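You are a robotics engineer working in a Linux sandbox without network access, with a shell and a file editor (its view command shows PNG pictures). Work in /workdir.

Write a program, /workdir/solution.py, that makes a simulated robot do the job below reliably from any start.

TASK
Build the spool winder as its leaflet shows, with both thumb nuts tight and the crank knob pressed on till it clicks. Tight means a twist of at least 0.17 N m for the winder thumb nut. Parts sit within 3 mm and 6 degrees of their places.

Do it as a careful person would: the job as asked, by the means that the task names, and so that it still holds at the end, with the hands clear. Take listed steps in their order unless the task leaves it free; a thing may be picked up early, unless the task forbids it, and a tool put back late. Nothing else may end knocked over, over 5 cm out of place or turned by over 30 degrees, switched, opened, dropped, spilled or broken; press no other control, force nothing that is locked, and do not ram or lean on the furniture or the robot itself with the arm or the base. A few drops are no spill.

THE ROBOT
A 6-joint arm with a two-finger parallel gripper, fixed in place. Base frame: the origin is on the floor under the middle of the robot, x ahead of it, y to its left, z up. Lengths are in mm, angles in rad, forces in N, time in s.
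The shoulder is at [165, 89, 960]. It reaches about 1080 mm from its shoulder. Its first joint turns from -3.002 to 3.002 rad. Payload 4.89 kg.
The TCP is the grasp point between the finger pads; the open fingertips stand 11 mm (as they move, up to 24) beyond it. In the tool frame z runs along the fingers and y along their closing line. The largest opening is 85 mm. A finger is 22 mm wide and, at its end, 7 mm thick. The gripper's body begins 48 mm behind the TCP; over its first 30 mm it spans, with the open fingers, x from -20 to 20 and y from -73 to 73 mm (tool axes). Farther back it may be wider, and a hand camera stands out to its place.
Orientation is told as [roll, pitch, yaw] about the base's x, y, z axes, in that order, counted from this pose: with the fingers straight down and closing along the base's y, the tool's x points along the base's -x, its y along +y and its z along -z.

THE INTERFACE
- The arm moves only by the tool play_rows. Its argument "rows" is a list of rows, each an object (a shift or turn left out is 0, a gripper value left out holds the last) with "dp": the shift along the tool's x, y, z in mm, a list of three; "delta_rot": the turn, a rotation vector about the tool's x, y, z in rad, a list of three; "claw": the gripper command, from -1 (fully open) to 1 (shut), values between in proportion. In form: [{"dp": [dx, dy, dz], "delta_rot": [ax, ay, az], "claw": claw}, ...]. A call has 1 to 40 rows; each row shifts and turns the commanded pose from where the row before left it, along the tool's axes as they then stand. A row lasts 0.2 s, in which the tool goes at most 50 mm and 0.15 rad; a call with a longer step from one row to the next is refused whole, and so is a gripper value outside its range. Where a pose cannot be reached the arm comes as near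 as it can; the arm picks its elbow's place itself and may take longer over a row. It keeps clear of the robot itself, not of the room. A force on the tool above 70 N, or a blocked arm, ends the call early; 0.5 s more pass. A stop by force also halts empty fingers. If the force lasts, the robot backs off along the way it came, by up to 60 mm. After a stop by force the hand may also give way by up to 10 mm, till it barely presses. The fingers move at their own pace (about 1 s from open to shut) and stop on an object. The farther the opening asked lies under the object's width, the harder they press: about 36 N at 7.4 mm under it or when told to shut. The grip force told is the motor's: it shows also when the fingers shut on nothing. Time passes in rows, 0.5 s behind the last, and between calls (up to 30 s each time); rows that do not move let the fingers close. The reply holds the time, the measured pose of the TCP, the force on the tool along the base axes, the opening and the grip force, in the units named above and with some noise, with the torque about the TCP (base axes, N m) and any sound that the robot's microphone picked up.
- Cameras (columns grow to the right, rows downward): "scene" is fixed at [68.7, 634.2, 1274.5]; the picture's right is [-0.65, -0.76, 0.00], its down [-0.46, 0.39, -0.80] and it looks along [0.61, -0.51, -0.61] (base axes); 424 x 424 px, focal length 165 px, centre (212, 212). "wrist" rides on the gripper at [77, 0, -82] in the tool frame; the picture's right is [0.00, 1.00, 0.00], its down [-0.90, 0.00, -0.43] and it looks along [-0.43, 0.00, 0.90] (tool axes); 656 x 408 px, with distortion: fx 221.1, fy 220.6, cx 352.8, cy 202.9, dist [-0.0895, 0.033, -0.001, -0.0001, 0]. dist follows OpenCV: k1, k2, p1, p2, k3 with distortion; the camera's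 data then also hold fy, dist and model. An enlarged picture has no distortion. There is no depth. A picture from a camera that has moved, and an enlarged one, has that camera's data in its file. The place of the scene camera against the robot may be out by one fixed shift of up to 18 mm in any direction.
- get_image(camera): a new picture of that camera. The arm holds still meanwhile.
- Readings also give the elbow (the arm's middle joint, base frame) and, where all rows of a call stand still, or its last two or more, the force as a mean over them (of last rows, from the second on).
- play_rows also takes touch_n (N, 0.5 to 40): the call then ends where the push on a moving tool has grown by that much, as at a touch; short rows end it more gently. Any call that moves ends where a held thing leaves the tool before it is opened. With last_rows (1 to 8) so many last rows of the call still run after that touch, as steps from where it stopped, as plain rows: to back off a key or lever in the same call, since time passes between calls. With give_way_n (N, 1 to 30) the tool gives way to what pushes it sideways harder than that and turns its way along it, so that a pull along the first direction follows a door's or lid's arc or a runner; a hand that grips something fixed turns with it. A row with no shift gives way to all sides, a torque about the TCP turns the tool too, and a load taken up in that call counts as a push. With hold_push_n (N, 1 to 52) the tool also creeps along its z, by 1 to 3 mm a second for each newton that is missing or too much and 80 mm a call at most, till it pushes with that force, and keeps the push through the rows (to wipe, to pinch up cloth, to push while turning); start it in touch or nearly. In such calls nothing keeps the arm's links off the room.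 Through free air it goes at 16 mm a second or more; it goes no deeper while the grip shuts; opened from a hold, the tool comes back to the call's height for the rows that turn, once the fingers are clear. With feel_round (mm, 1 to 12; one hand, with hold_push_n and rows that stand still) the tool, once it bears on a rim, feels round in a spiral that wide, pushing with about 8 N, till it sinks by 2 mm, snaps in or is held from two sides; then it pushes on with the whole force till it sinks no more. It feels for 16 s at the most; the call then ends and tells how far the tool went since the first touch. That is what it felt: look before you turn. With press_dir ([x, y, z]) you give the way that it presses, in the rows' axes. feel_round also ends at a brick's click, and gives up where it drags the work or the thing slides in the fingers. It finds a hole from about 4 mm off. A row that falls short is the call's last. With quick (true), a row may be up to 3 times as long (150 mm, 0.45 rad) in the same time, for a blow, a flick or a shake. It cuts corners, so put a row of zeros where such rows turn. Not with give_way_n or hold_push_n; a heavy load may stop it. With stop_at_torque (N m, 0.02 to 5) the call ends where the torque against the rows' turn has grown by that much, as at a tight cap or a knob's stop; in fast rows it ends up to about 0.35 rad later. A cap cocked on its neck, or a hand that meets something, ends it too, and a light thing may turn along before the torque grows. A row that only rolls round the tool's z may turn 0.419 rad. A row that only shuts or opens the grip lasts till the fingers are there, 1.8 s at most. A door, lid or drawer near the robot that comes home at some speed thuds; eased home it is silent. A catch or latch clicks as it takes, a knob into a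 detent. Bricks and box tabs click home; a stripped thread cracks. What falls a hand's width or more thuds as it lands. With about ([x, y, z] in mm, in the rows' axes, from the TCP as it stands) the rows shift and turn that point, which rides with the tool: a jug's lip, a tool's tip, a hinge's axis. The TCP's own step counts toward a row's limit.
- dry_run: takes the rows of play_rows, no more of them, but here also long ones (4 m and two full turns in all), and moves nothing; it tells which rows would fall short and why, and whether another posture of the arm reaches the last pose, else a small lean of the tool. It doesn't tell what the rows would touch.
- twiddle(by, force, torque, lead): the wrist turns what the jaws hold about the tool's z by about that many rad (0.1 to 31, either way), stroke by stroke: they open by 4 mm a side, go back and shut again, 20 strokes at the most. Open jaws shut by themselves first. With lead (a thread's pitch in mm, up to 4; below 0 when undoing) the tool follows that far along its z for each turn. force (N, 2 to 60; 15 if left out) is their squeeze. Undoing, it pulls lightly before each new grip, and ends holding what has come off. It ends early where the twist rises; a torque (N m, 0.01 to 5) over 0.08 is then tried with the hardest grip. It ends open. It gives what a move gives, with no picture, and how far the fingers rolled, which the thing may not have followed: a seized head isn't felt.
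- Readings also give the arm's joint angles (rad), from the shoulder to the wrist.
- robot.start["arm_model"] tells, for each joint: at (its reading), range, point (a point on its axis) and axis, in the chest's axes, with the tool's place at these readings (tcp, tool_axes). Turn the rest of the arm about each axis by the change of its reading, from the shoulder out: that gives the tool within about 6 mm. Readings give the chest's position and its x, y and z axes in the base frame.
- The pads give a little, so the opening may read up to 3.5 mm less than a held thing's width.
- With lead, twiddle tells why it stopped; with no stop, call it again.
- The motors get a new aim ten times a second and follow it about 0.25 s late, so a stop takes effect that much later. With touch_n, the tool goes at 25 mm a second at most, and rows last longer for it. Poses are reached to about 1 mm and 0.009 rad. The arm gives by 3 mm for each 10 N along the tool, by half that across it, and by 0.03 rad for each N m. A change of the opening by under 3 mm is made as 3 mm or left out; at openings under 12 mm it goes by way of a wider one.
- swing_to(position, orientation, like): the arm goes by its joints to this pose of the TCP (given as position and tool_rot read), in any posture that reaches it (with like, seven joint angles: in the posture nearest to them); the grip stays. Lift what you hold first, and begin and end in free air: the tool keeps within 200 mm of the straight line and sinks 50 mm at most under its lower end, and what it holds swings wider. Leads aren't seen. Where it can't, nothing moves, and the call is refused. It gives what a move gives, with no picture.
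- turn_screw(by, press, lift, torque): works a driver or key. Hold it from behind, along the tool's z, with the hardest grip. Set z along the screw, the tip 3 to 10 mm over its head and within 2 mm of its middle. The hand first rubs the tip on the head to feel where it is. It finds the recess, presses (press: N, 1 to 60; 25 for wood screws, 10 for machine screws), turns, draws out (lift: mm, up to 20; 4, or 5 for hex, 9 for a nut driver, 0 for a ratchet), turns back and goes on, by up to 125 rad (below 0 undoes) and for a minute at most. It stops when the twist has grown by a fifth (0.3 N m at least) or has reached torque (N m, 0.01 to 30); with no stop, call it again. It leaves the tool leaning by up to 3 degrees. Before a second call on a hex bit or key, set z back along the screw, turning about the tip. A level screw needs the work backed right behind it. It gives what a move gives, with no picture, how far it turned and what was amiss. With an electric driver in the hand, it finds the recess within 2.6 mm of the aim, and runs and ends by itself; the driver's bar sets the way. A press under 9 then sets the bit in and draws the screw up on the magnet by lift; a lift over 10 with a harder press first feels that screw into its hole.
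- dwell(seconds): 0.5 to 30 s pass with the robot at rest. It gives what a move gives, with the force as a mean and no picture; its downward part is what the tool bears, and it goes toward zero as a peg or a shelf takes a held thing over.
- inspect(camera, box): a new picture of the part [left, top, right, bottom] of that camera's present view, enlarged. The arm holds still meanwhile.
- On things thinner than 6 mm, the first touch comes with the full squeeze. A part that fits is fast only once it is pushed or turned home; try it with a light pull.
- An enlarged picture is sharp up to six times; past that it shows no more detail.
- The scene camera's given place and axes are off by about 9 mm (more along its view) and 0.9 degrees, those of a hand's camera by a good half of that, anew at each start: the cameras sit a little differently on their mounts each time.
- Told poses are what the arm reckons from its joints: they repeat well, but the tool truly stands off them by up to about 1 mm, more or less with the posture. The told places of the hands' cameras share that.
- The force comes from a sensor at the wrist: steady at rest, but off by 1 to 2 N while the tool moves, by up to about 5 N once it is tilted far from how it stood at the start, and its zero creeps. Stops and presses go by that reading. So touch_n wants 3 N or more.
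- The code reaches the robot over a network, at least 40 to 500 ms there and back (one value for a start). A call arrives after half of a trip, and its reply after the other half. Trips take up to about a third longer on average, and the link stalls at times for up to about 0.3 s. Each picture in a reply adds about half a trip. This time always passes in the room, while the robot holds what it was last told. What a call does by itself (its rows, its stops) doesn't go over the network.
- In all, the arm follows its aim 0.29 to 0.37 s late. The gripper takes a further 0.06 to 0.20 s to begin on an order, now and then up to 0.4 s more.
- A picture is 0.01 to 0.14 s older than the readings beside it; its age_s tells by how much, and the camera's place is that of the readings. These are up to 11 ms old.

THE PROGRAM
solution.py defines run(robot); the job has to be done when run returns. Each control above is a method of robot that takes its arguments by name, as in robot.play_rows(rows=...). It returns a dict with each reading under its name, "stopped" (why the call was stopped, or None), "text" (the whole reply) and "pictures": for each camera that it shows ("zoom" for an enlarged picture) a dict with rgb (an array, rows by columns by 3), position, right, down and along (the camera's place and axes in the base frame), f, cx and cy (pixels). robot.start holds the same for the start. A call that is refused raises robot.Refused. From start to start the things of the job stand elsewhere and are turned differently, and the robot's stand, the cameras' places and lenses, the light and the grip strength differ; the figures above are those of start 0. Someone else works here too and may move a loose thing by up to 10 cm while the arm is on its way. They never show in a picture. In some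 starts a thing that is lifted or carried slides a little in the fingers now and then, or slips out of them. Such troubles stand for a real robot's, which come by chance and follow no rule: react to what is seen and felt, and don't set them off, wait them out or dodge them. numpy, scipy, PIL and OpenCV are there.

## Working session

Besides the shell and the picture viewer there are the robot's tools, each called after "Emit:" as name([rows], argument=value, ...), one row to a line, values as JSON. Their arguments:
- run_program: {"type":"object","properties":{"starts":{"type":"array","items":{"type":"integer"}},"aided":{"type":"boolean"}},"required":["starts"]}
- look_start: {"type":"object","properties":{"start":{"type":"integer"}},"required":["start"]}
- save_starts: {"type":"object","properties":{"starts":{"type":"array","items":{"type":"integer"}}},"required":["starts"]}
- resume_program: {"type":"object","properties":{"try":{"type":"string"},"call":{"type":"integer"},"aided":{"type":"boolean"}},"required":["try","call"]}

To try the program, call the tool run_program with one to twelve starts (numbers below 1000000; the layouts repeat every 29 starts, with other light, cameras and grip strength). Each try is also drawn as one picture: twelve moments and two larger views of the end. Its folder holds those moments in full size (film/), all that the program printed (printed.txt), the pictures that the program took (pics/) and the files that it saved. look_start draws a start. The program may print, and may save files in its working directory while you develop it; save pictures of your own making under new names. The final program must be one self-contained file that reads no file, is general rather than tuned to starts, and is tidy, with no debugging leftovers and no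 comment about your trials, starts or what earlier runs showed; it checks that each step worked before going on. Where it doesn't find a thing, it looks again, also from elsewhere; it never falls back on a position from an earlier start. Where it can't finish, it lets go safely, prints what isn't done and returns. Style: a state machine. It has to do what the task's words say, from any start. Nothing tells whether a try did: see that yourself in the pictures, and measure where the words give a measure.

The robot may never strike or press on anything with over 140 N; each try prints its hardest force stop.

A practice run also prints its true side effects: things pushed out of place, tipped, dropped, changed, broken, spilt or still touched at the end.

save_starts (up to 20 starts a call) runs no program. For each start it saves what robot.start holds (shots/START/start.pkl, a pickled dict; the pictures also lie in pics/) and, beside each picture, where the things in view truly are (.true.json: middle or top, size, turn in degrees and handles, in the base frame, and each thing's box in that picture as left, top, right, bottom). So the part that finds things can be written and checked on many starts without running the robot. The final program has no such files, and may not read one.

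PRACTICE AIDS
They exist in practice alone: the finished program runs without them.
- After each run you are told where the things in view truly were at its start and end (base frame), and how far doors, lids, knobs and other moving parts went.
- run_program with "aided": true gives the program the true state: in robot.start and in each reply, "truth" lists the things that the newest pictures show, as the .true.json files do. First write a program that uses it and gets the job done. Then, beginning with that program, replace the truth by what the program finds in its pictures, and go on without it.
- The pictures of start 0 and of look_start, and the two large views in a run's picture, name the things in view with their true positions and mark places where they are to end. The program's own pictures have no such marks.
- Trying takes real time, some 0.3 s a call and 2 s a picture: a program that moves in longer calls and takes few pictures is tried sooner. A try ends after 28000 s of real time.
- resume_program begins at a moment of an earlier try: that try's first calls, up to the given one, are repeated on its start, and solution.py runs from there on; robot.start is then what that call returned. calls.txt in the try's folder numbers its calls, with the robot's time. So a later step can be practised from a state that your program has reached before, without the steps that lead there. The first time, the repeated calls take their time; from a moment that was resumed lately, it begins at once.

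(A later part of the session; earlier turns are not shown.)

Emit:
run_program(starts=[36,37,38,39,40,41,42,43,44,45,46,47], aided=true)

```text
start 36: the program did not end by itself; ended at 75 s after 53 calls; force stops 0; side effects: none; picture: runs/033_start36/film.png
truly, at the start (base frame, mm): steel axle middle [599.0, 691.0, 776.0], turned 0.0 degrees; gear spacer middle [518.0, 503.0, 755.0], turned -9.0 degrees; bridge pillar middle [506.0, 409.0, 766.0], turned 35.0 degrees; crank gear middle [130.0, 621.0, 779.0], turned -90.0 degrees; double gear middle [4.0, 537.0, 765.0], turned 73.0 degrees; idler gear middle [155.0, 455.0, 759.0], turned 126.0 degrees; spindle gear middle [77.0, 434.0, 773.0], turned 101.0 degrees; gear bridge middle [392.0, 461.0, 764.0], turned 0.0 degrees; winder crank middle [538.0, 751.0, 754.0], turned -21.0 degrees; spool hub middle [649.0, 389.0, 780.0], turned -176.0 degrees; guide post middle [767.0, 691.0, 810.0], turned 0.0 degrees; guide roller middle [689.0, 603.0, 757.0], turned 6.0 degrees; winder thumb nut middle [591.0, 520.0, 756.0], turned -160.0 degrees; winder thumb nut middle [790.0, 402.0, 756.0], turned -92.0 degrees; crank knob middle [650.0, 787.0, 750.0], turned -165.0 degrees; winder kit board middle [394.0, 556.0, 751.0], turned 0.0 degrees
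truly, at the end (base frame, mm): steel axle middle [599.0, 691.0, 776.0], turned 0.0 degrees; steel axle middle [641.0, 691.0, 776.0], turned 0.0 degrees; steel axle middle [683.0, 691.0, 776.0], turned 0.0 degrees; steel axle middle [725.0, 691.0, 776.0], turned 0.0 degrees; gear spacer middle [654.0, 735.0, 746.0], turned 123.0 degrees; bridge pillar middle [506.0, 409.0, 766.0], turned 35.0 degrees; bridge pillar middle [695.0, 656.0, 766.0], turned 49.0 degrees; crank gear middle [130.0, 621.0, 779.0], turned -90.0 degrees; double gear middle [4.0, 537.0, 765.0], turned 73.0 degrees; idler gear middle [155.0, 455.0, 759.0], turned 126.0 degrees; spindle gear middle [77.0, 434.0, 773.0], turned 101.0 degrees; gear bridge middle [392.0, 461.0, 764.0], turned 0.0 degrees; winder crank middle [538.0, 751.0, 754.0], turned -21.0 degrees; spool hub middle [649.0, 389.0, 780.0], turned -176.0 degrees; guide post middle [767.0, 691.0, 810.0], turned 0.0 degrees; guide roller middle [689.0, 603.0, 757.0], turned 6.0 degrees

start 37: the program ran to its end; ended at 1737 s after 738 calls; force stops 0; side effects: none; picture: runs/033_start37/film.png
truly, at the start (base frame, mm): gear spacer middle [360.0, 632.0, 755.0], turned 79.0 degrees; bridge pillar middle [474.0, 316.0, 749.0], turned 179.0 degrees; bridge pillar middle [772.0, 369.0, 766.0], turned -80.0 degrees; crank gear middle [64.0, 630.0, 779.0], turned 102.0 degrees; double gear middle [12.0, 493.0, 765.0], turned 117.0 degrees; idler gear middle [173.0, 493.0, 759.0], turned -10.0 degrees; spindle gear middle [146.0, 395.0, 773.0], turned -156.0 degrees; gear bridge middle [392.0, 411.0, 764.0], turned 0.0 degrees; winder crank middle [625.0, 449.0, 763.0], turned -41.0 degrees; spool hub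 middle [675.0, 360.0, 780.0], turned -154.0 degrees; guide post middle [767.0, 641.0, 810.0], turned 0.0 degrees; guide roller middle [535.0, 342.0, 757.0], turned -27.0 degrees; winder thumb nut middle [407.0, 663.0, 756.0], turned 84.0 degrees; winder thumb nut middle [687.0, 573.0, 756.0], turned 102.0 degrees; crank knob middle [728.0, 439.0, 759.0], turned -32.0 degrees; winder kit board middle [394.0, 506.0, 751.0], turned 0.0 degrees
truly, at the end (base frame, mm): steel axle middle [374.0, 535.0, 780.0], turned 11.0 degrees; steel axle middle [431.0, 536.0, 780.0], turned 23.0 degrees; gear spacer middle [431.0, 536.0, 771.0], turned 34.0 degrees; bridge pillar middle [257.0, 536.0, 782.0], turned 69.0 degrees; bridge pillar middle [528.0, 536.0, 782.0], turned -51.0 degrees; crank gear middle [316.0, 536.0, 795.0], turned 92.0 degrees; double gear middle [374.0, 536.0, 781.0], turned 99.0 degrees; idler gear middle [431.0, 536.0, 787.0], turned -42.0 degrees; spindle gear middle [474.0, 536.0, 801.0], turned -163.0 degrees; gear bridge middle [393.0, 535.0, 804.0], turned 0.0 degrees; winder crank middle [333.0, 537.0, 824.0], turned 2.0 degrees; spool hub middle [474.0, 536.0, 841.0], turned -165.0 degrees; guide post middle [386.0, 593.0, 812.0], turned 15.0 degrees; guide roller middle [386.0, 593.0, 860.0], turned -12.0 degrees; winder thumb nut middle [256.0, 536.0, 816.0], turned 60.0 degrees; winder thumb nut middle [528.0, 535.0, 816.0], turned 92.0 degrees
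A thumb nut bears a twist of 0.26 N m.
A thumb nut bears a twist of 0.27 N m.
The spool winder is built.
calls 738 pics 183 clock 1736.4 real 1166

start 38: the program ran to its end; ended at 1753 s after 747 calls; force stops 0; side effects: none; picture: runs/033_start38/film.png
truly, at the start (base frame, mm): steel axle middle [841.0, 136.0, 776.0], turned -45.0 degrees; steel axle middle [871.0, 106.0, 776.0], turned -45.0 degrees; steel axle middle [901.0, 76.0, 776.0], turned -45.0 degrees; steel axle middle [931.0, 47.0, 776.0], turned -45.0 degrees; gear spacer middle [691.0, 29.0, 755.0], turned 13.0 degrees; gear spacer middle [634.0, -52.0, 755.0], turned 169.0 degrees; bridge pillar middle [964.0, 142.0, 757.0], turned -111.0 degrees; bridge pillar middle [956.0, 221.0, 757.0], turned 118.0 degrees; crank gear middle [375.0, 523.0, 779.0], turned 60.0 degrees; double gear middle [262.0, 447.0, 756.0], turned -180.0 degrees; idler gear middle [561.0, 422.0, 759.0], turned 133.0 degrees; spindle gear middle [491.0, 352.0, 773.0], turned -60.0 degrees; gear bridge middle [532.0, 119.0, 764.0], turned -45.0 degrees; winder crank middle [741.0, 258.0, 763.0], turned 17.0 degrees; spool hub middle [784.0, -94.0, 780.0], turned 160.0 degrees; guide post middle [960.0, 17.0, 810.0], turned -45.0 degrees
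truly, at the end (base frame, mm): steel axle middle [608.0, 221.0, 780.0], turned -34.0 degrees; steel axle middle [648.0, 181.0, 780.0], turned -47.0 degrees; crank gear middle [567.0, 262.0, 795.0], turned 45.0 degrees; double gear middle [608.0, 221.0, 781.0], turned 151.0 degrees; idler gear middle [648.0, 181.0, 787.0], turned 82.0 degrees; spindle gear middle [678.0, 151.0, 801.0], turned -44.0 degrees; gear bridge middle [621.0, 208.0, 804.0], turned -45.0 degrees; winder crank middle [578.0, 250.0, 824.0], turned -45.0 degrees; spool hub middle [678.0, 152.0, 841.0], turned -134.0 degrees; guide post middle [658.0, 253.0, 812.0], turned -30.0 degrees; guide roller middle [657.0, 253.0, 860.0], turned 23.0 degrees; winder thumb nut middle [525.0, 304.0, 816.0], turned 166.0 degrees; winder thumb nut middle [717.0, 112.0, 816.0], turned 93.0 degrees; crank knob middle [593.0, 235.0, 836.0], turned -171.0 degrees; winder base middle [631.0, 216.0, 786.0], turned -45.0 degrees; winder kit board middle [601.0, 185.0, 751.0], turned -45.0 degrees
Setback in FIT: the arm stopped on its way: stopped in row 1: the held thing left the tool; the commanded pose is now the measured one
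A thumb nut bears a twist of 0.27 N m.
A thumb nut bears a twist of 0.27 N m.
The spool winder is built.
calls 747 pics 186 clock 1752.4 real 1123

start 39: the program ran to its end; ended at 2262 s after 883 calls; force stops 0; side effects: none; picture: runs/033_start39/film.png
truly, at the start (base frame, mm): steel axle middle [649.0, 641.0, 776.0], turned 0.0 degrees; steel axle middle [691.0, 641.0, 776.0], turned 0.0 degrees; steel axle middle [733.0, 641.0, 776.0], turned 0.0 degrees; steel axle middle [775.0, 641.0, 776.0], turned 0.0 degrees; gear spacer middle [400.0, 367.0, 755.0], turned -91.0 degrees; gear spacer middle [726.0, 725.0, 746.0], turned -108.0 degrees; crank gear middle [32.0, 618.0, 777.0], turned -6.0 degrees; double gear middle [81.0, 458.0, 765.0], turned 141.0 degrees; idler gear middle [241.0, 636.0, 759.0], turned -71.0 degrees; spindle gear middle [199.0, 419.0, 773.0], turned -67.0 degrees; gear bridge middle [442.0, 411.0, 764.0], turned 0.0 degrees; winder crank middle [635.0, 413.0, 763.0], turned -40.0 degrees; spool hub middle [804.0, 425.0, 780.0], turned 76.0 degrees; guide post middle [817.0, 641.0, 810.0], turned 0.0 degrees; guide roller middle [739.0, 327.0, 753.0], turned 115.0 degrees; winder thumb nut middle [702.0, 491.0, 756.0], turned 169.0 degrees
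truly, at the end (base frame, mm): steel axle middle [424.0, 536.0, 780.0], turned 10.0 degrees; steel axle middle [481.0, 536.0, 780.0], turned 1.0 degrees; gear spacer middle [481.0, 536.0, 771.0], turned -137.0 degrees; bridge pillar middle [578.0, 536.0, 782.0], turned -5.0 degrees; bridge pillar middle [306.0, 536.0, 782.0], turned 33.0 degrees; crank gear middle [367.0, 536.0, 795.0], turned 2.0 degrees; double gear middle [424.0, 535.0, 781.0], turned 112.0 degrees; idler gear middle [481.0, 537.0, 787.0], turned -83.0 degrees; spindle gear middle [524.0, 536.0, 801.0], turned -74.0 degrees; gear bridge middle [443.0, 536.0, 804.0], turned 0.0 degrees; winder crank middle [383.0, 536.0, 824.0], turned 2.0 degrees; spool hub middle [523.0, 537.0, 841.0], turned 105.0 degrees; guide post middle [436.0, 594.0, 812.0], turned 15.0 degrees; guide roller middle [436.0, 594.0, 860.0], turned 69.0 degrees; winder thumb nut middle [578.0, 536.0, 816.0], turned 100.0 degrees; winder thumb nut middle [306.0, 536.0, 816.0], turned 30.0 degrees
Looking for a missing spacer.
Looking for a missing spacer.
Setback in PICK: the crank gear is no longer where it was measured
Setback in FIT: the arm stopped on its way: stopped in row 6: the held thing left the tool; the commanded pose is now the measured one
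Looking for a missing bridge.
A thumb nut bears a twist of 0.33 N m.
A thumb nut bears a twist of 0.35 N m.
The spool winder is built.
calls 883 pics 235 clock 2261.7 real 1578

start 40: the program ran to its end; ended at 1782 s after 756 calls; force stops 0; side effects: none; picture: runs/033_start40/film.png
truly, at the start (base frame, mm): steel axle middle [741.0, -99.0, 776.0], turned -90.0 degrees; steel axle middle [741.0, -141.0, 776.0], turned -90.0 degrees; steel axle middle [741.0, -183.0, 776.0], turned -90.0 degrees; steel axle middle [741.0, -225.0, 776.0], turned -90.0 degrees; gear spacer middle [797.0, 78.0, 746.0], turned 1.0 degrees; gear spacer middle [769.0, -223.0, 755.0], turned 68.0 degrees; bridge pillar middle [464.0, -18.0, 766.0], turned 60.0 degrees; bridge pillar middle [446.0, -250.0, 766.0], turned -152.0 degrees; crank gear middle [724.0, 458.0, 779.0], turned 148.0 degrees; double gear middle [560.0, 503.0, 765.0], turned 88.0 degrees; idler gear middle [644.0, 354.0, 759.0], turned -145.0 degrees; spindle gear middle [513.0, 348.0, 773.0], turned -118.0 degrees; gear bridge middle [511.0, 108.0, 764.0], turned -90.0 degrees; winder crank middle [581.0, -94.0, 763.0], turned -65.0 degrees; spool hub middle [607.0, -239.0, 780.0], turned 30.0 degrees; guide post middle [741.0, -267.0, 810.0], turned -90.0 degrees
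truly, at the end (base frame, mm): steel axle middle [635.0, 70.0, 780.0], turned -58.0 degrees; crank gear middle [636.0, 184.0, 795.0], turned 91.0 degrees; double gear middle [636.0, 128.0, 781.0], turned 61.0 degrees; idler gear middle [635.0, 70.0, 787.0], turned -173.0 degrees; spindle gear middle [636.0, 27.0, 801.0], turned -155.0 degrees; gear bridge middle [635.0, 108.0, 804.0], turned -90.0 degrees; winder crank middle [637.0, 168.0, 824.0], turned -89.0 degrees; spool hub middle [636.0, 27.0, 841.0], turned 116.0 degrees; guide post middle [694.0, 115.0, 812.0], turned -60.0 degrees; guide roller middle [694.0, 115.0, 860.0], turned -72.0 degrees; winder thumb nut middle [636.0, 245.0, 816.0], turned 87.0 degrees; crank knob middle [637.0, 147.0, 836.0], turned -109.0 degrees; winder base middle [649.0, 108.0, 786.0], turned -90.0 degrees; winder kit board middle [606.0, 106.0, 751.0], turned -90.0 degrees; towel middle [887.0, 122.0, 767.0], its own corners [[827.0, 122.0, 741.0], [888.0, 52.0, 759.0], [824.0, 100.0, 790.0], [893.0, 245.0, 741.0]], 22% lying open
A thumb nut bears a twist of 0.26 N m.
A thumb nut bears a twist of 0.30 N m.
The spool winder is built.
calls 756 pics 184 clock 1782.3 real 1312

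start 41: the program ran to its end; ended at 1993 s after 855 calls; force stops 0; side effects: none; picture: runs/033_start41/film.png
truly, at the start (base frame, mm): steel axle middle [599.0, 641.0, 776.0], turned 0.0 degrees; steel axle middle [641.0, 641.0, 776.0], turned 0.0 degrees; steel axle middle [683.0, 641.0, 776.0], turned 0.0 degrees; steel axle middle [725.0, 641.0, 776.0], turned 0.0 degrees; gear spacer middle [532.0, 463.0, 755.0], turned 39.0 degrees; gear spacer middle [773.0, 585.0, 755.0], turned -120.0 degrees; bridge pillar middle [778.0, 464.0, 766.0], turned -7.0 degrees; bridge pillar middle [780.0, 783.0, 757.0], turned 87.0 degrees; crank gear middle [-20.0, 611.0, 777.0], turned 154.0 degrees; double gear middle [-38.0, 458.0, 756.0], turned -87.0 degrees; idler gear middle [139.0, 429.0, 759.0], turned -169.0 degrees; spindle gear middle [176.0, 541.0, 773.0], turned -20.0 degrees; gear bridge middle [392.0, 411.0, 764.0], turned 0.0 degrees; winder crank middle [602.0, 395.0, 763.0], turned 154.0 degrees; spool hub middle [700.0, 350.0, 780.0], turned -119.0 degrees; guide post middle [767.0, 641.0, 810.0], turned 0.0 degrees
truly, at the end (base frame, mm): steel axle middle [374.0, 536.0, 780.0], turned -6.0 degrees; steel axle middle [431.0, 535.0, 780.0], turned 71.0 degrees; gear spacer middle [431.0, 536.0, 771.0], turned 9.0 degrees; bridge pillar middle [528.0, 534.0, 782.0], turned 118.0 degrees; crank gear middle [316.0, 536.0, 795.0], turned -180.0 degrees; double gear middle [374.0, 536.0, 781.0], turned -123.0 degrees; idler gear middle [431.0, 535.0, 787.0], turned 130.0 degrees; spindle gear middle [474.0, 535.0, 801.0], turned -78.0 degrees; gear bridge middle [393.0, 535.0, 804.0], turned 0.0 degrees; winder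 crank middle [332.0, 536.0, 824.0], turned 1.0 degrees; spool hub middle [474.0, 536.0, 841.0], turned -80.0 degrees; guide post middle [386.0, 594.0, 812.0], turned 12.0 degrees; guide roller middle [386.0, 594.0, 860.0], turned 37.0 degrees; winder thumb nut middle [256.0, 537.0, 816.0], turned 60.0 degrees; winder thumb nut middle [528.0, 535.0, 816.0], turned 36.0 degrees; crank knob middle [353.0, 537.0, 836.0], turned -125.0 degrees
Setback in FIT: the arm stopped on its way: stopped in row 6: the held thing left the tool; the commanded pose is now the measured one
Looking for a missing axle.
Setback in FIT: the arm stopped on its way: stopped in row 12: the held thing left the tool; the commanded pose is now the measured one
A thumb nut bears a twist of 0.26 N m.
A thumb nut bears a twist of 0.28 N m.
Setback in FIT: the arm stopped on its way: stopped in row 6: the held thing left the tool; the commanded pose is now the measured one
Looking for a missing spool hub.
The spool winder is built.
calls 855 pics 201 clock 1993.3 real 1322

start 42: the program ran to its end; ended at 1664 s after 756 calls; force stops 0; side effects: none; picture: runs/033_start42/film.png
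truly, at the start (base frame, mm): steel axle middle [806.0, 100.0, 776.0], turned -45.0 degrees; steel axle middle [836.0, 71.0, 776.0], turned -45.0 degrees; steel axle middle [865.0, 41.0, 776.0], turned -45.0 degrees; steel axle middle [895.0, 11.0, 776.0], turned -45.0 degrees; gear spacer middle [637.0, -29.0, 755.0], turned -88.0 degrees; gear spacer middle [832.0, 33.0, 755.0], turned -29.0 degrees; bridge pillar middle [862.0, 165.0, 757.0], turned -135.0 degrees; crank gear middle [387.0, 475.0, 779.0], turned -144.0 degrees; double gear middle [341.0, 354.0, 765.0], turned -66.0 degrees; idler gear middle [491.0, 364.0, 759.0], turned -7.0 degrees; spindle gear middle [289.0, 274.0, 773.0], turned -43.0 degrees; gear bridge middle [497.0, 84.0, 764.0], turned -45.0 degrees; winder crank middle [652.0, -124.0, 763.0], turned 32.0 degrees; spool hub middle [778.0, -54.0, 780.0], turned 115.0 degrees; guide post middle [925.0, -18.0, 810.0], turned -45.0 degrees; guide roller middle [923.0, 120.0, 748.0], turned 21.0 degrees
truly, at the end (base frame, mm): steel axle middle [573.0, 186.0, 780.0], turned -41.0 degrees; steel axle middle [613.0, 145.0, 780.0], turned -40.0 degrees; gear spacer middle [613.0, 145.0, 771.0], turned -88.0 degrees; bridge pillar middle [682.0, 76.0, 782.0], turned -136.0 degrees; crank gear middle [533.0, 227.0, 795.0], turned -134.0 degrees; double gear middle [573.0, 186.0, 781.0], turned -97.0 degrees; idler gear middle [613.0, 145.0, 787.0], turned -58.0 degrees; spindle gear middle [644.0, 115.0, 801.0], turned -111.0 degrees; gear bridge middle [586.0, 172.0, 804.0], turned -45.0 degrees; winder crank middle [545.0, 215.0, 824.0], turned -44.0 degrees; spool hub middle [644.0, 115.0, 841.0], turned 68.0 degrees; guide post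 middle [623.0, 218.0, 812.0], turned -15.0 degrees; guide roller middle [622.0, 218.0, 860.0], turned 36.0 degrees; winder thumb nut middle [490.0, 269.0, 816.0], turned 28.0 degrees; winder thumb nut middle [682.0, 76.0, 816.0], turned 22.0 degrees; crank knob middle [559.0, 201.0, 836.0], turned -169.0 degrees
A thumb nut bears a twist of 0.30 N m.
A thumb nut bears a twist of 0.30 N m.
The spool winder is built.
calls 756 pics 189 clock 1664.0 real 1138

start 43: the program ran to its end; ended at 1950 s after 792 calls; force stops 0; side effects: none; picture: runs/033_start43/film.png
truly, at the start (base frame, mm): steel axle middle [836.0, 141.0, 776.0], turned -45.0 degrees; steel axle middle [865.0, 112.0, 776.0], turned -45.0 degrees; steel axle middle [895.0, 82.0, 776.0], turned -45.0 degrees; gear spacer middle [738.0, 63.0, 755.0], turned 5.0 degrees; gear spacer middle [590.0, -72.0, 746.0], turned -47.0 degrees; bridge pillar middle [544.0, 13.0, 766.0], turned -155.0 degrees; bridge pillar middle [829.0, -68.0, 766.0], turned 3.0 degrees; crank gear middle [332.0, 601.0, 774.0], turned 5.0 degrees; double gear middle [255.0, 472.0, 765.0], turned -16.0 degrees; idler gear middle [303.0, 288.0, 759.0], turned -21.0 degrees; spindle gear middle [508.0, 445.0, 773.0], turned -106.0 degrees; gear bridge middle [497.0, 155.0, 764.0], turned -45.0 degrees; winder crank middle [693.0, 11.0, 763.0], turned -140.0 degrees; spool hub middle [770.0, -11.0, 780.0], turned 143.0 degrees; guide post middle [925.0, 52.0, 810.0], turned -45.0 degrees; guide roller middle [981.0, 198.0, 748.0], turned 130.0 degrees
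truly, at the end (base frame, mm): steel axle middle [573.0, 257.0, 780.0], turned -33.0 degrees; steel axle middle [613.0, 217.0, 780.0], turned -33.0 degrees; gear spacer middle [613.0, 217.0, 771.0], turned -11.0 degrees; gear spacer middle [643.0, 186.0, 771.0], turned -55.0 degrees; crank gear middle [532.0, 298.0, 795.0], turned -138.0 degrees; double gear middle [573.0, 258.0, 781.0], turned -20.0 degrees; idler gear middle [613.0, 216.0, 787.0], turned -119.0 degrees; spindle gear middle [644.0, 187.0, 801.0], turned -94.0 degrees; gear bridge middle [586.0, 244.0, 804.0], turned -45.0 degrees; winder crank middle [543.0, 286.0, 824.0], turned -48.0 degrees; spool hub middle [644.0, 187.0, 841.0], turned -93.0 degrees; guide post middle [623.0, 289.0, 812.0], turned -44.0 degrees; guide roller middle [622.0, 289.0, 860.0], turned 130.0 degrees; winder thumb nut middle [490.0, 340.0, 816.0], turned -30.0 degrees; crank knob middle [557.0, 271.0, 836.0], turned -153.0 degrees; winder base middle [596.0, 252.0, 786.0], turned -45.0 degrees
A thumb nut bears a twist of 0.29 N m.
A thumb nut bears a twist of 0.29 N m.
Setback in PICK: the crank is no longer where it was measured
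Looking for a missing crank.
The spool winder is built.
calls 792 pics 198 clock 1949.9 real 1420

start 44: the program ran to its end; ended at 1648 s after 764 calls; force stops 0; side effects: none; picture: runs/033_start44/film.png
truly, at the start (base frame, mm): gear spacer middle [779.0, 330.0, 750.0], turned 163.0 degrees; bridge pillar middle [742.0, -110.0, 766.0], turned -129.0 degrees; crank gear middle [418.0, 566.0, 779.0], turned 9.0 degrees; double gear middle [296.0, 503.0, 765.0], turned -72.0 degrees; idler gear middle [313.0, 392.0, 759.0], turned 41.0 degrees; spindle gear middle [365.0, 341.0, 773.0], turned -80.0 degrees; gear bridge middle [532.0, 190.0, 764.0], turned -45.0 degrees; winder crank middle [680.0, -1.0, 763.0], turned 32.0 degrees; spool hub middle [778.0, -41.0, 780.0], turned -45.0 degrees; guide post middle [960.0, 88.0, 810.0], turned -45.0 degrees; winder thumb nut middle [708.0, 88.0, 756.0], turned 110.0 degrees; crank knob middle [574.0, 70.0, 759.0], turned 164.0 degrees
truly, at the end (base frame, mm): steel axle middle [608.0, 291.0, 780.0], turned -34.0 degrees; steel axle middle [648.0, 251.0, 780.0], turned -23.0 degrees; bridge pillar middle [717.0, 182.0, 782.0], turned -144.0 degrees; crank gear middle [567.0, 333.0, 795.0], turned -42.0 degrees; double gear middle [607.0, 291.0, 781.0], turned -118.0 degrees; idler gear middle [649.0, 251.0, 787.0], turned 7.0 degrees; spindle gear middle [678.0, 220.0, 801.0], turned -129.0 degrees; gear bridge middle [621.0, 278.0, 804.0], turned -45.0 degrees; winder crank middle [579.0, 322.0, 824.0], turned -42.0 degrees; spool hub middle [678.0, 220.0, 841.0], turned -42.0 degrees; guide post middle [657.0, 323.0, 812.0], turned -30.0 degrees; guide roller middle [657.0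, 323.0, 860.0], turned 147.0 degrees; winder thumb nut middle [525.0, 375.0, 816.0], turned 116.0 degrees; winder thumb nut middle [717.0, 182.0, 816.0], turned -109.0 degrees; crank knob middle [594.0, 308.0, 836.0], turned -162.0 degrees; winder base middle [631.0, 287.0, 786.0], turned -45.0 degrees
Setback in PICK: the spacer is no longer where it was measured
Looking for a missing spacer.
A thumb nut bears a twist of 0.26 N m.
A thumb nut bears a twist of 0.32 N m.
The spool winder is built.
calls 764 pics 194 clock 1648.3 real 1178

start 45: the program ran to its end; ended at 1849 s after 801 calls; force stops 0; side effects: none; picture: runs/033_start45/film.png
truly, at the start (base frame, mm): steel axle middle [901.0, 6.0, 776.0], turned -45.0 degrees; steel axle middle [931.0, -24.0, 776.0], turned -45.0 degrees; gear spacer middle [665.0, 270.0, 755.0], turned 103.0 degrees; gear spacer middle [861.0, -165.0, 755.0], turned -174.0 degrees; bridge pillar middle [793.0, -160.0, 766.0], turned 126.0 degrees; bridge pillar middle [975.0, 11.0, 749.0], turned -45.0 degrees; crank gear middle [331.0, 432.0, 777.0], turned 25.0 degrees; double gear middle [363.0, 272.0, 765.0], turned 132.0 degrees; idler gear middle [544.0, 343.0, 759.0], turned 71.0 degrees; spindle gear middle [411.0, 202.0, 773.0], turned 47.0 degrees; gear bridge middle [532.0, 49.0, 764.0], turned -45.0 degrees; winder crank middle [685.0, -162.0, 763.0], turned -45.0 degrees; spool hub middle [749.0, -233.0, 780.0], turned -105.0 degrees; guide post middle [960.0, -54.0, 810.0], turned -45.0 degrees; guide roller middle [781.0, -81.0, 757.0], turned -67.0 degrees; winder thumb nut middle [648.0, -86.0, 756.0], turned -118.0 degrees
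truly, at the end (base frame, mm): steel axle middle [608.0, 151.0, 780.0], turned -47.0 degrees; steel axle middle [648.0, 110.0, 780.0], turned -18.0 degrees; gear spacer middle [648.0, 110.0, 771.0], turned 89.0 degrees; bridge pillar middle [717.0, 42.0, 782.0], turned -132.0 degrees; crank gear middle [568.0, 191.0, 795.0], turned -133.0 degrees; double gear middle [608.0, 151.0, 781.0], turned 117.0 degrees; idler gear middle [648.0, 110.0, 787.0], turned 38.0 degrees; spindle gear middle [679.0, 80.0, 801.0], turned 5.0 degrees; gear bridge middle [621.0, 137.0, 804.0], turned -45.0 degrees; winder crank middle [579.0, 180.0, 824.0], turned -43.0 degrees; spool hub middle [679.0, 81.0, 841.0], turned -86.0 degrees; guide post middle [658.0, 183.0, 812.0], turned -30.0 degrees; guide roller middle [657.0, 183.0, 860.0], turned -112.0 degrees; winder thumb nut middle [525.0, 233.0, 816.0], turned -118.0 degrees; winder thumb nut middle [717.0, 41.0, 816.0], turned 0.0 degrees; crank knob middle [595.0, 165.0, 836.0], turned 176.0 degrees
Setback in FIT: the arm stopped on its way: stopped in row 5: the held thing left the tool; the commanded pose is now the measured one
Looking for a missing spacer.
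A thumb nut bears a twist of 0.32 N m.
A thumb nut bears a twist of 0.31 N m.
The spool winder is built.
calls 801 pics 203 clock 1849.0 real 1337

start 46: the program ran to its end; ended at 1744 s after 818 calls; force stops 0; side effects: none; picture: runs/033_start46/film.png
truly, at the start (base frame, mm): steel axle middle [931.0, 117.0, 776.0], turned -45.0 degrees; gear spacer middle [548.0, 84.0, 755.0], turned -136.0 degrees; bridge pillar middle [960.0, 270.0, 757.0], turned -61.0 degrees; bridge pillar middle [834.0, 328.0, 757.0], turned -20.0 degrees; crank gear middle [420.0, 581.0, 779.0], turned 114.0 degrees; double gear middle [301.0, 506.0, 765.0], turned -79.0 degrees; idler gear middle [385.0, 366.0, 759.0], turned 105.0 degrees; spindle gear middle [458.0, 438.0, 773.0], turned 128.0 degrees; gear bridge middle [532.0, 190.0, 764.0], turned -45.0 degrees; winder crank middle [725.0, 365.0, 763.0], turned 105.0 degrees; spool hub middle [643.0, 6.0, 780.0], turned 46.0 degrees; guide post middle [960.0, 88.0, 810.0], turned -45.0 degrees; guide roller middle [954.0, 156.0, 753.0], turned -14.0 degrees; winder thumb nut middle [854.0, 280.0, 747.0], turned 82.0 degrees; winder thumb nut middle [706.0, -81.0, 756.0], turned -1.0 degrees; crank knob middle [848.0, 17.0, 759.0], turned -71.0 degrees
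truly, at the end (base frame, mm): steel axle middle [608.0, 291.0, 780.0], turned -31.0 degrees; steel axle middle [648.0, 251.0, 780.0], turned -34.0 degrees; bridge pillar middle [717.0, 182.0, 782.0], turned -77.0 degrees; crank gear middle [568.0, 333.0, 795.0], turned 48.0 degrees; double gear middle [608.0, 291.0, 781.0], turned -103.0 degrees; idler gear middle [649.0, 251.0, 787.0], turned 58.0 degrees; spindle gear middle [678.0, 220.0, 801.0], turned 77.0 degrees; gear bridge middle [621.0, 278.0, 804.0], turned -45.0 degrees; winder crank middle [580.0, 321.0, 824.0], turned -42.0 degrees; spool hub middle [678.0, 220.0, 841.0], turned 74.0 degrees; guide post middle [658.0, 323.0, 812.0], turned -30.0 degrees; guide roller middle [658.0, 323.0, 860.0], turned -42.0 degrees; winder thumb nut middle [525.0, 375.0, 816.0], turned 47.0 degrees; winder thumb nut middle [717.0, 182.0, 816.0], turned -15.0 degrees; crank knob middle [595.0, 307.0, 836.0], turned 36.0 degrees; winder base middle [631.0, 287.0, 786.0], turned -45.0 degrees
Setback in FIT: the arm stopped on its way: stopped in row 14: the held thing left the tool; the commanded pose is now the measured one
Looking for a missing axle.
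A thumb nut bears a twist of 0.29 N m.
A thumb nut bears a twist of 0.31 N m.
Setback in FIT: the arm stopped on its way: stopped in row 3: the held thing left the tool; the commanded pose is now the measured one
Looking for a missing crank knob.
The spool winder is built.
calls 818 pics 205 clock 1743.9 real 1282

start 47: the program ran to its end; ended at 1831 s after 777 calls; force stops 0; side effects: none; picture: runs/033_start47/film.png
truly, at the start (base frame, mm): steel axle middle [806.0, 100.0, 776.0], turned -45.0 degrees; steel axle middle [836.0, 71.0, 776.0], turned -45.0 degrees; steel axle middle [865.0, 41.0, 776.0], turned -45.0 degrees; gear spacer middle [808.0, 172.0, 749.0], turned -45.0 degrees; bridge pillar middle [643.0, -144.0, 766.0], turned -172.0 degrees; bridge pillar middle [753.0, 266.0, 757.0], turned 107.0 degrees; crank gear middle [337.0, 510.0, 776.0], turned 108.0 degrees; double gear middle [308.0, 366.0, 765.0], turned -45.0 degrees; idler gear middle [417.0, 327.0, 759.0], turned 91.0 degrees; spindle gear middle [267.0, 279.0, 773.0], turned 31.0 degrees; gear bridge middle [497.0, 84.0, 764.0], turned -45.0 degrees; winder crank middle [673.0, -89.0, 763.0], turned 45.0 degrees; spool hub middle [728.0, -161.0, 780.0], turned -120.0 degrees; guide post middle [925.0, -18.0, 810.0], turned -45.0 degrees; guide roller middle [812.0, 0.0, 757.0], turned -107.0 degrees; winder thumb nut middle [711.0, 38.0, 756.0], turned -88.0 degrees
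truly, at the end (base frame, mm): steel axle middle [572.0, 185.0, 780.0], turned -49.0 degrees; steel axle middle [613.0, 145.0, 780.0], turned -45.0 degrees; gear spacer middle [613.0, 145.0, 771.0], turned -53.0 degrees; bridge pillar middle [682.0, 76.0, 782.0], turned -142.0 degrees; crank gear middle [532.0, 226.0, 795.0], turned -44.0 degrees; double gear middle [572.0, 185.0, 781.0], turned -83.0 degrees; idler gear middle [613.0, 145.0, 787.0], turned 26.0 degrees; spindle gear middle [643.0, 114.0, 801.0], turned -18.0 degrees; gear bridge middle [586.0, 172.0, 804.0], turned -45.0 degrees; winder crank middle [544.0, 215.0, 824.0], turned -44.0 degrees; spool hub middle [644.0, 114.0, 841.0], turned -108.0 degrees; guide post middle [623.0, 217.0, 812.0], turned -15.0 degrees; guide roller middle [623.0, 218.0, 860.0], turned -77.0 degrees; winder thumb nut middle [490.0, 268.0, 816.0], turned -54.0 degrees; winder thumb nut middle [682.0, 76.0, 816.0], turned -88.0 degrees; crank knob middle [559.0, 200.0, 836.0], turned 87.0 degrees
A thumb nut bears a twist of 0.26 N m.
A thumb nut bears a twist of 0.26 N m.
The spool winder is built.
calls 777 pics 193 clock 1830.8 real 1243
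```

```bash
cd /workdir; ls -la runs/033_start36 runs/033_start36/pics | head -40; cat runs/033_start36/printed.txt; cat runs/033_start36/log.txt; tail -8 runs/033_start36/calls.txt | cut -c1-250
```

```text
runs/033_start36:
total 1276
drwxr-xr-x   4 agent agent    4096 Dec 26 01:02 .
drwxr-xr-x 114 agent agent    4096 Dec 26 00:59 ..
-rw-r--r--   1 agent agent    1001 Jan  1  1970 calls.txt
drwxr-xr-x   2 agent agent    4096 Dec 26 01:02 film
-rw-r--r--   1 agent agent 1146371 Jan  1  1970 film.png
-rw-r--r--   1 agent agent      96 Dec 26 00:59 log.txt
drwxr-xr-x   2 agent agent    4096 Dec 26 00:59 pics
-rw-r--r--   1 agent agent       0 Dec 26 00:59 printed.txt
-rw-r--r--   1 agent agent  132296 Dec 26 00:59 solution.py

runs/033_start36/pics:
total 6184
drwxr-xr-x 2 agent agent   4096 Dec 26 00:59 .
drwxr-xr-x 4 agent agent   4096 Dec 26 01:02 ..
-rw-r--r-- 1 agent agent    196 Jan  1  1970 000_scene.json
-rw-r--r-- 1 agent agent 261147 Jan  1  1970 000_scene.png
-rw-r--r-- 1 agent agent    271 Jan  1  1970 000_wrist.json
-rw-r--r-- 1 agent agent 307578 Jan  1  1970 000_wrist.png
-rw-r--r-- 1 agent agent    197 Jan  1  1970 003_zoom.json
-rw-r--r-- 1 agent agent 327469 Jan  1  1970 003_zoom.png
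-rw-r--r-- 1 agent agent    194 Jan  1  1970 006_zoom.json
-rw-r--r-- 1 agent agent 282805 Jan  1  1970 006_zoom.png
-rw-r--r-- 1 agent agent    192 Jan  1  1970 008_zoom.json
-rw-r--r-- 1 agent agent 241041 Jan  1  1970 008_zoom.png
-rw-r--r-- 1 agent agent    195 Jan  1  1970 012_zoom.json
-rw-r--r-- 1 agent agent 236133 Jan  1  1970 012_zoom.png
-rw-r--r-- 1 agent agent    191 Jan  1  1970 014_zoom.json
-rw-r--r-- 1 agent agent 237450 Jan  1  1970 014_zoom.png
-rw-r--r-- 1 agent agent    193 Jan  1  1970 018_zoom.json
-rw-r--r-- 1 agent agent 245537 Jan  1  1970 018_zoom.png
-rw-r--r-- 1 agent agent    192 Jan  1  1970 022_zoom.json
-rw-r--r-- 1 agent agent 271756 Jan  1  1970 022_zoom.png
-rw-r--r-- 1 agent agent    192 Jan  1  1970 024_zoom.json
-rw-r--r-- 1 agent agent 243032 Jan  1  1970 024_zoom.png
-rw-r--r-- 1 agent agent    194 Jan  1  1970 027_zoom.json
-rw-r--r-- 1 agent agent 283971 Jan  1  1970 027_zoom.png
-rw-r--r-- 1 agent agent    193 Jan  1  1970 031_zoom.json
-rw-r--r-- 1 agent agent 246728 Jan  1  1970 031_zoom.png
cal 6 [ 1.62 -3.68 -3.27] [391.28 585.65 764.69] 0.154
== -1:SURVEY  call 22 clock 33.0 real 12
46 68.3 s play_rows
47 68.3 s inspect
48 69.8 s play_rows
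49 71.2 s play_rows
50 71.3 s inspect
51 73.3 s play_rows
52 74.4 s play_rows
53 74.5 s inspect
```

```bash
cd /workdir; cat dev/p2_vision.py
```

```text
# ----------------------------------------------------------------------------- shape models

OUTLINE, CREASE, HOLE, METAL = 0, 1, 2, 3
DIRECTIONS = 16


class Shape:
    """Convex solids with their edges, in the thing's own frame (z up, foot at the origin)."""

    def __init__(self, colour=None, spacing=1.6):
        self.colour, self.spacing = colour, spacing
        self.solids, self.cones, self.corners = [], [], []
        self.samples = np.zeros((0, 10))

    def add_edges(self, points, tangents, outward, kind):
        block = np.column_stack([points, tangents, outward, np.full(len(points), kind)])
        self.samples = np.vstack([self.samples, block])

    def ring(self, centre, radius, rise, kind):
        count = int(np.clip(2 * np.pi * radius / self.spacing, 20, 64))
        radial = np.array([heading(a) for a in np.arange(count) * 2 * np.pi / count])
        self.add_edges(centre + radius * radial, np.cross(UP, radial), radial + UP * rise, kind)

    def line(self, a, b, outward, kind=CREASE):
        count = int(np.clip(norm(b - a) / self.spacing, 2, 40))
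        along = (np.arange(count)[:, None] + 0.5) / count
        self.add_edges(a + (b - a) * along, np.tile(unit(b - a), (count, 1)), np.tile(outward, (count, 1)), kind)

    def solid(self, bottom, top):
        """The convex solid between two level polygons, listed anticlockwise."""
        normals = np.cross(np.roll(bottom, -1, 0) - bottom, top - bottom)
        normals /= np.linalg.norm(normals, axis=1, keepdims=True)
        offsets = np.r_[(normals * bottom).sum(1) - 0.2, top[0, 2] - 0.1, -bottom[0, 2] - 0.1]
        corners = np.vstack([bottom, top])
        radius = np.linalg.norm(corners - corners.mean(0), axis=1).max()
        self.solids.append((np.vstack([normals, UP, -UP]), offsets, corners.mean(0), radius))
        self.corners.append(corners)
        return normals

    def turned(self, profile, at=(0.0, 0.0), rims=None, kind=CREASE):
        """A body of revolution; the profile lists (radius, height) from the bottom up."""
        middle = vec(*at, 0.0)
        radial = np.array([heading(a) for a in np.arange(20) * np.pi / 10])
        for (r0, z0), (r1, z1) in zip(profile, profile[1:]):
            if z1 > z0:
                self.solid(middle + r0 * radial + UP * z0, middle + r1 * radial + UP * z1)
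                self.cones.append((middle, r0, z0, r1, z1, kind))
        for k in range(len(profile)) if rims is None else rims:
            radius, z = profile[k]
            below = k > 0 and profile[k - 1][1] < z
            above = k + 1 < len(profile) and profile[k + 1][1] > z
            self.ring(middle + UP * z, radius, float(below) - float(above), kind)
        return self

    def block(self, x, y, z, taper=0.0, edges=True):
        """A box between the given limits whose top is narrower by taper on each side."""
        signs = np.array([[-1, -1], [1, -1], [1, 1], [-1, 1]])
        middle, half = vec(sum(x), sum(y)) / 2, vec(x[1] - x[0], y[1] - y[0]) / 2
        bottom = np.column_stack([middle + signs * half, np.full(4, z[0])])
        top = np.column_stack([middle + signs * (half - taper), np.full(4, z[1])])
        normals = self.solid(bottom, top)
        for k in range(4 if edges else 0):
            self.line(top[k], top[(k + 1) % 4], normals[k] + UP)
            self.line(bottom[k], bottom[(k + 1) % 4], normals[k] - UP)
            self.line(bottom[k], top[k], normals[k] + normals[k - 1])
        return self

    def bulge(self, radius, z):
        """A rounded ridge, which shows only where it is part of the outline."""
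        self.ring(UP * z, radius, 0.0, OUTLINE)
        return self

    def bore(self, radius, *heights, at=(0.0, 0.0)):
        for z in heights:
            self.ring(vec(*at, z), radius, 0.0, HOLE)
        return self

    @property
    def vertices(self):
        return np.vstack(self.corners)

    def crossings(self, eye, points, slack=0.05):
        """Whether the sight lines to the points meet the shape before them, and at all."""
        rays = points - eye
        length = np.linalg.norm(rays, axis=1)
        before, anywhere = np.zeros(len(points), bool), np.zeros(len(points), bool)
        if not len(points):
            return before, anywhere
        sight = unit(rays.mean(0))
        spread = np.arccos(np.clip((rays @ sight / length).min(), -1.0, 1.0))
        for normals, offsets, middle, radius in self.solids:
            distance = max(norm(middle - eye), radius)
            if distance > radius and np.arccos(min(sight @ (middle - eye) / distance, 1.0)) > spread + np.arcsin(radius / distance):
                continue
            slope = rays @ normals.T
            slope[np.abs(slope) < 1e-9] = 1e-9
            at = (offsets - normals @ eye) / slope
            enter = np.where(slope < 0, at, 0.0).max(1)
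            meets = enter < np.where(slope > 0, at, np.inf).min(1)
            anywhere |= meets
            before |= meets & ((1 - enter) * length > slack)
        return before, anywhere

    def reaches(self, points, margin):
        """Whether any of the points lies in the shape or within the margin of it."""
        return any(((points @ normals.T - offsets).max(1) < margin).any() for normals, offsets, _, _ in self.solids)

    def edges_from(self, eye):
        """The visible edge samples: points, tangents, outward directions and kinds."""
        blocks = [self.samples]
        for middle, r0, z0, r1, z1, kind in self.cones:
            offset = eye - middle
            slope = (r1 - r0) / (z1 - z0)
            cosine = (r0 + slope * (offset[2] - z0)) / max(norm(offset[:2]), 1e-6)
            count = min(int((z1 - z0) / self.spacing), 24)
            if abs(cosine) < 0.98 and count:
                along = (np.arange(count)[:, None] + 0.5) / count
                for side in (-1, 1):
                    radial = heading(bearing(offset) + side * np.arccos(cosine))
                    a, b = middle + r0 * radial + UP * z0, middle + r1 * radial + UP * z1
                    rest = np.tile(np.r_[unit(b - a), radial, kind], (count, 1))
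                    blocks.append(np.column_stack([a + (b - a) * along, rest]))
        rows = np.vstack(blocks)
        hidden, backed = self.crossings(eye, rows[:, :3])
        hidden |= (rows[:, 9] == OUTLINE) & backed
        rows[(rows[:, 9] == CREASE) & ~backed, 9] = OUTLINE
        rows[rows[:, 9] == METAL, 9] = CREASE
        rows = rows[~hidden]
        return rows[:, :3], rows[:, 3:6], rows[:, 6:9], rows[:, 9]


def finger_shape(opening, margin=0.8):
    """The two fingers, with the links behind them, in the tool frame."""
    shape, tip = Shape(), fingertip(opening)
    for inner, outer, half_width, z in ((0.0, 8.0, 11.0, (tip - 38.0, tip)), (6.0, 16.0, 9.0, (tip - 38.0, tip - 4.0)),
                                        (0.5, 34.0, 19.0, (-70.0, tip - 37.0))):
        for side in (-1, 1):
            y = sorted((side * (opening / 2 + inner - margin), side * (opening / 2 + outer + margin)))
            shape.block((-half_width - margin, half_width + margin), y, (z[0], z[1] + margin), edges=False)
    return shape


# ----------------------------------------------------------------------------- colours

HUES = {"orange": (19, 9, 0.66), "yellow": (48, 10, 0.68), "green": (138, 22, 0.38), "teal": (176, 16, 0.38),
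        "blue": (216, 18, 0.45), "purple": (260, 20, 0.35), "pink": (336, 9, 0.42), "red": (353, 9, 0.55),
        "rust": (23, 12, 0.55)}


def ramp(value, low, high):
    return np.clip((value - low) / (high - low), 0.0, 1.0)


def likeness(rgb, colour):
    """How much white-balanced pixels look like the colour, from 0 to 1."""
    if not rgb.size:
        return np.zeros(rgb.shape[:-1])
    hsv = cv2.cvtColor(np.ascontiguousarray(rgb, np.float32).reshape(-1, 1, 3), cv2.COLOR_RGB2HSV)
    hue, saturation, value = hsv.reshape(-1, 3).T
    if colour in HUES:
        middle, width, least = HUES[colour]
        result = (ramp(np.abs(wrap(hue - middle, 360.0)), width * 1.3, width * 0.7)
                  * ramp(saturation, least - 0.08, least + 0.08) * ramp(value, 15.0, 35.0))
    elif colour == "black":
        result = ramp(value, 85.0, 50.0) * ramp(saturation * value, 26.0, 14.0)
    elif colour == "white":
        result = ramp(value, 55.0, 90.0) * ramp(saturation, 0.38, 0.24)
    else:
        result = np.zeros_like(hue)
    return result.reshape(rgb.shape[:-1])


# ----------------------------------------------------------------------------- fitting shapes to edges

def sample(image, pixels):
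    flat = np.asarray(pixels, np.float32).reshape(-1, pixels.shape[-2], 2)
    values = cv2.remap(image, flat[..., 0], flat[..., 1], cv2.INTER_LINEAR, borderMode=cv2.BORDER_REPLICATE)
    return values.reshape(pixels.shape[:-1] + image.shape[2:])


def outline_gate(inside, outside, colour):
    """How well the colours on the two sides of an edge suit the outline of a thing of this colour."""
    if colour is None:
        return 1.0
    if colour == "white":
        return 0.15 + 0.85 * inside
    return 0.15 + 0.35 * inside + 0.5 * np.clip(inside - outside, 0, 1)


def edge_strength(profiles, kinds, colour, step):
    """Evidence for an edge of each kind along colour profiles that run from inside to outside."""
    slope = ndimage.gaussian_filter1d(profiles, 0.8, axis=1, order=1, mode="nearest") / step
    size = np.sqrt((slope ** 2).mean(-1))
    gate = np.full(size.shape, 0.6)
    gate[kinds == HOLE] = slope[kinds == HOLE].mean(-1) > 0
    outline = kinds == OUTLINE
    like = np.pad(likeness(profiles[outline], colour), ((0, 0), (3, 3)), mode="edge")
    gate[outline] = outline_gate(like[:, :-6], like[:, 6:], colour)
    return size, gate * size / (size + 1.5)


class Edges:
    """The edge samples of a shape that one picture can show."""

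    def __init__(self, shape, pose, picture, blockers=(), limit=None):
        self.picture, self.colour = picture, shape.colour
        points, tangents, outward, kinds = shape.edges_from(pose.inverse().apply(picture.camera.p))
        world = pose.apply(points)
        pixels = picture.project(world)
        keep = picture.contains(pixels)
        for other, where in list(blockers) + picture.blockers:
            back = where.inverse()
            keep &= ~other.crossings(back.apply(picture.camera.p), back.apply(world), slack=1.5)[0]
        self.share = keep.mean() if len(keep) else 0.0
        along = picture.project(world + 0.1 * tangents @ pose.R.T) - pixels
        length = np.linalg.norm(along, axis=1)
        keep &= length > 0.025 * picture.scale_at(pose.p)
        normals = along[:, ::-1] * vec(1, -1) / np.maximum(length, 1e-9)[:, None]
        out = picture.project(world + 0.1 * outward @ pose.R.T) - pixels
        normals *= np.where((normals * out).sum(1) < 0, -1.0, 1.0)[:, None]
        chosen = np.flatnonzero(keep)
        if limit and len(chosen) > limit:
            chosen = chosen[np.linspace(0, len(chosen) - 1, limit).astype(int)]
        self.points, self.pixels = points[chosen], pixels[chosen]
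        self.normals, self.kinds = normals[chosen], kinds[chosen]
        self.scale = picture.scale_at(pose.p)
        self.bins = np.rint(np.arctan2(*self.normals.T[::-1]) * DIRECTIONS / (2 * np.pi)).astype(int) % DIRECTIONS
        self.sides = (self.bins + 2) % DIRECTIONS // 4
        self.possible = np.bincount(self.sides, np.where(self.kinds == CREASE, 0.6, 1.0), 4)

    def match(self, reach):
        """Finds the best edge within reach (mm) across each sample; sets offsets and weights."""
        self.offsets = self.weights = np.zeros(len(self.points))
        if not len(self.points):
            return self
        reach = max(reach * self.scale, 1.5)
        step = max(1.0, reach / 20)
        steps = step * np.arange(-int(reach / step) - 5, int(reach / step) + 6)
        line = self.pixels[:, None] + self.normals[:, None] * steps[:, None]
        aside = self.normals[:, None, ::-1] * vec(1.5, -1.5)
        profiles = sum(sample(self.picture.smooth, line + k * aside) for k in (-1, 0, 1)) / 3
        size, strength = edge_strength(profiles, self.kinds, self.colour, step)
        peak = (size[:, 1:-1] >= size[:, :-2]) & (size[:, 1:-1] > size[:, 2:]) & (np.abs(steps[1:-1]) <= reach + 0.5)
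        best = (strength[:, 1:-1] * peak * np.exp(-(steps[1:-1] / reach) ** 2)).argmax(1)
        row = np.arange(len(best))
        left, middle, right = size[row, best], size[row, best + 1], size[row, best + 2]
        fine = np.clip(0.5 * (left - right) / np.minimum(left - 2 * middle + right, -1e-9), -0.5, 0.5)
        self.offsets = steps[best + 1] + step * fine
        self.weights = strength[row, best + 1] * peak[row, best]
        return self

    def misses(self, pose):
        """How far (mm) the samples at this pose lie from the matched edges."""
        pixels = self.picture.project(pose.apply(self.points))
        return (((pixels - self.pixels) * self.normals).sum(1) - self.offsets) / self.scale


def solve_robustly(misses, weights, spreads, softness, start):
    """Gauss-Newton steps on parameters with a zero-mean prior; outliers lose their weight."""
    x = start.copy()
    free = np.flatnonzero(spreads > 0)
    error = misses(x)
    nudges = np.minimum(spreads[free] * 1e-2, 1e-3)
    slopes = np.column_stack([(misses(x + np.eye(len(x))[k] * h) - error) / h for k, h in zip(free, nudges)])
    change = np.zeros(len(free))
    for _ in range(5):
        w = weights / (1 + ((error + slopes @ change) / softness) ** 2) / (4 * softness ** 2)
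        prior = 1 / spreads[free] ** 2
        change = -np.linalg.solve(slopes.T @ (slopes * w[:, None]) + np.diag(prior),
                                  slopes.T @ (w * error) + prior * x[free])
    x[free] += change
    return x


@dataclass
class Fit:
    pose: Pose
    quality: float
    share: float


def agreement(found, possible):
    """The share of the evidence that was found; a side of the outline that lacks it counts heavily."""
    shares = found / np.maximum(possible, 1e-6)[:, None]
    return (possible @ np.sqrt(shares)) ** 2 / max(possible.sum(), 1e-6)


def judge(shape, pose, pictures, blockers=()):
    """The share of the shape's edges that the pictures confirm at this pose."""
    views = [Edges(shape, pose, picture, blockers).match(0.5) for picture in pictures]
    total = 0.0
    for view in views:
        found = np.bincount(view.sides, view.weights / (1 + (view.offsets / max(0.3 * view.scale, 1.0)) ** 2), 4)
        total += agreement(found[:, None], view.possible)[0]
    return Fit(pose, total / (sum(view.possible.sum() for view in views) + 5.0), float(np.mean([v.share for v in views])))


def refine(shape, pose, pictures, spreads, axes=np.eye(3), pivot=None, reaches=(2.0, 1.2, 0.7, 0.5), blockers=()):
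    """Fits the pose to the pictures' edges. spreads are the prior's shifts and turns along axes."""
    pivot = pose.p if pivot is None else pose.apply(pivot)

    def moved(x):
        return pose.turned(axes @ x[3:], pivot).shifted(axes @ x[:3])

    x = np.zeros(6)
    for reach in reaches:
        views = [Edges(shape, moved(x), picture, blockers).match(reach) for picture in pictures]
        weights = np.concatenate([v.weights for v in views])
        if weights.sum() < 3:
            break
        x = solve_robustly(lambda y: np.concatenate([v.misses(moved(y)) for v in views]),
                           weights, np.array(spreads, float), 0.3 * reach, x)
    return judge(shape, moved(x), pictures, blockers)


class EdgeMaps:
    """Coarse maps of edge evidence by kind and direction, for searching a picture quickly."""

    RESOLUTION = 2.0

    def __init__(self, picture, colour, point):
        self.picture = picture
        self.zoom = min(1.0, self.RESOLUTION / picture.scale_at(point))
        small = cv2.resize(picture.smooth, None, fx=self.zoom, fy=self.zoom, interpolation=cv2.INTER_AREA)
        dx, dy = (cv2.Sobel(small, cv2.CV_32F, *order, scale=1 / 8) for order in ((1, 0), (0, 1)))
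        whole = np.sqrt((dx ** 2 + dy ** 2).mean(-1))
        like = likeness(small, colour).astype(np.float32)
        self.maps = np.zeros((3, DIRECTIONS) + whole.shape, np.float32)
        for k in range(DIRECTIONS):
            c, s = heading(2 * np.pi * k / DIRECTIONS)[:2]
            slope = c * dx + s * dy
            size = np.sqrt((slope ** 2).mean(-1))
            strength = size / (size + 3.0) * (size / (whole + 1e-6)) ** 4
            inside, outside = (cv2.warpAffine(like, np.array([[1, 0, side * c], [0, 1, side * s]]), like.shape[::-1],
                                              borderMode=cv2.BORDER_REPLICATE) for side in (1.5, -1.5))
            gate = outline_gate(inside, outside, colour)
            for kind, evidence in ((OUTLINE, gate * strength), (CREASE, 0.6 * strength),
                                   (HOLE, strength * (slope.mean(-1) > 0))):
                self.maps[kind, k] = cv2.GaussianBlur(cv2.dilate(evidence.astype(np.float32), np.ones((3, 3))), (0, 0), 1.0)

    def scores(self, edges, pose, shifts):
        """Summed evidence for the edges with the pose shifted by each of the shifts."""
        centre = pose.apply(edges.points.mean(0))
        moves = np.rint((self.picture.project(centre + shifts) - self.picture.project(centre)) * self.zoom).astype(int)
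        low, size = moves.min(0), np.ptp(moves, axis=0) + 1
        total = np.zeros((4, *size[::-1]), np.float32)
        corners = np.rint((edges.pixels + 0.5) * self.zoom - 0.5).astype(int) + low
        for (x, y), kind, k, side in zip(corners, edges.kinds.astype(int), edges.bins, edges.sides):
            patch = self.maps[kind, k, max(y, 0):max(y + size[1], 0), max(x, 0):max(x + size[0], 0)]
            total[side, max(-y, 0):max(-y, 0) + patch.shape[0], max(-x, 0):max(-x, 0) + patch.shape[1]] += patch
        return agreement(total[:, moves[:, 1] - low[1], moves[:, 0] - low[0]], edges.possible)


def edge_maps(pictures, colour, point, radius):
    return [EdgeMaps(picture.around(point, radius), colour, point) for picture in pictures]


def search(shape, poses, shifts, maps, blockers=()):
    """Each pose at its best shift with its score, the one that agrees most with the maps first."""
    ranked = []
    for pose in poses:
        total, possible = np.zeros(len(shifts)), 20.0
        for edge_map in maps:
            edges = Edges(shape, pose, edge_map.picture, blockers, limit=110)
            if len(edges.points):
                total += edge_map.scores(edges, pose, shifts)
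                possible += edges.possible.sum()
        best = total.argmax()
        ranked.append((total[best] / possible, pose.shifted(shifts[best])))
    return sorted(ranked, key=lambda item: -item[0])


def grid(*axes):
    return np.stack(np.meshgrid(*axes, indexing="ij"), -1).reshape(-1, len(axes)).astype(float)


def span(reach, step=1.0):
    return step * np.arange(-int(reach / step), int(reach / step) + 1)
```

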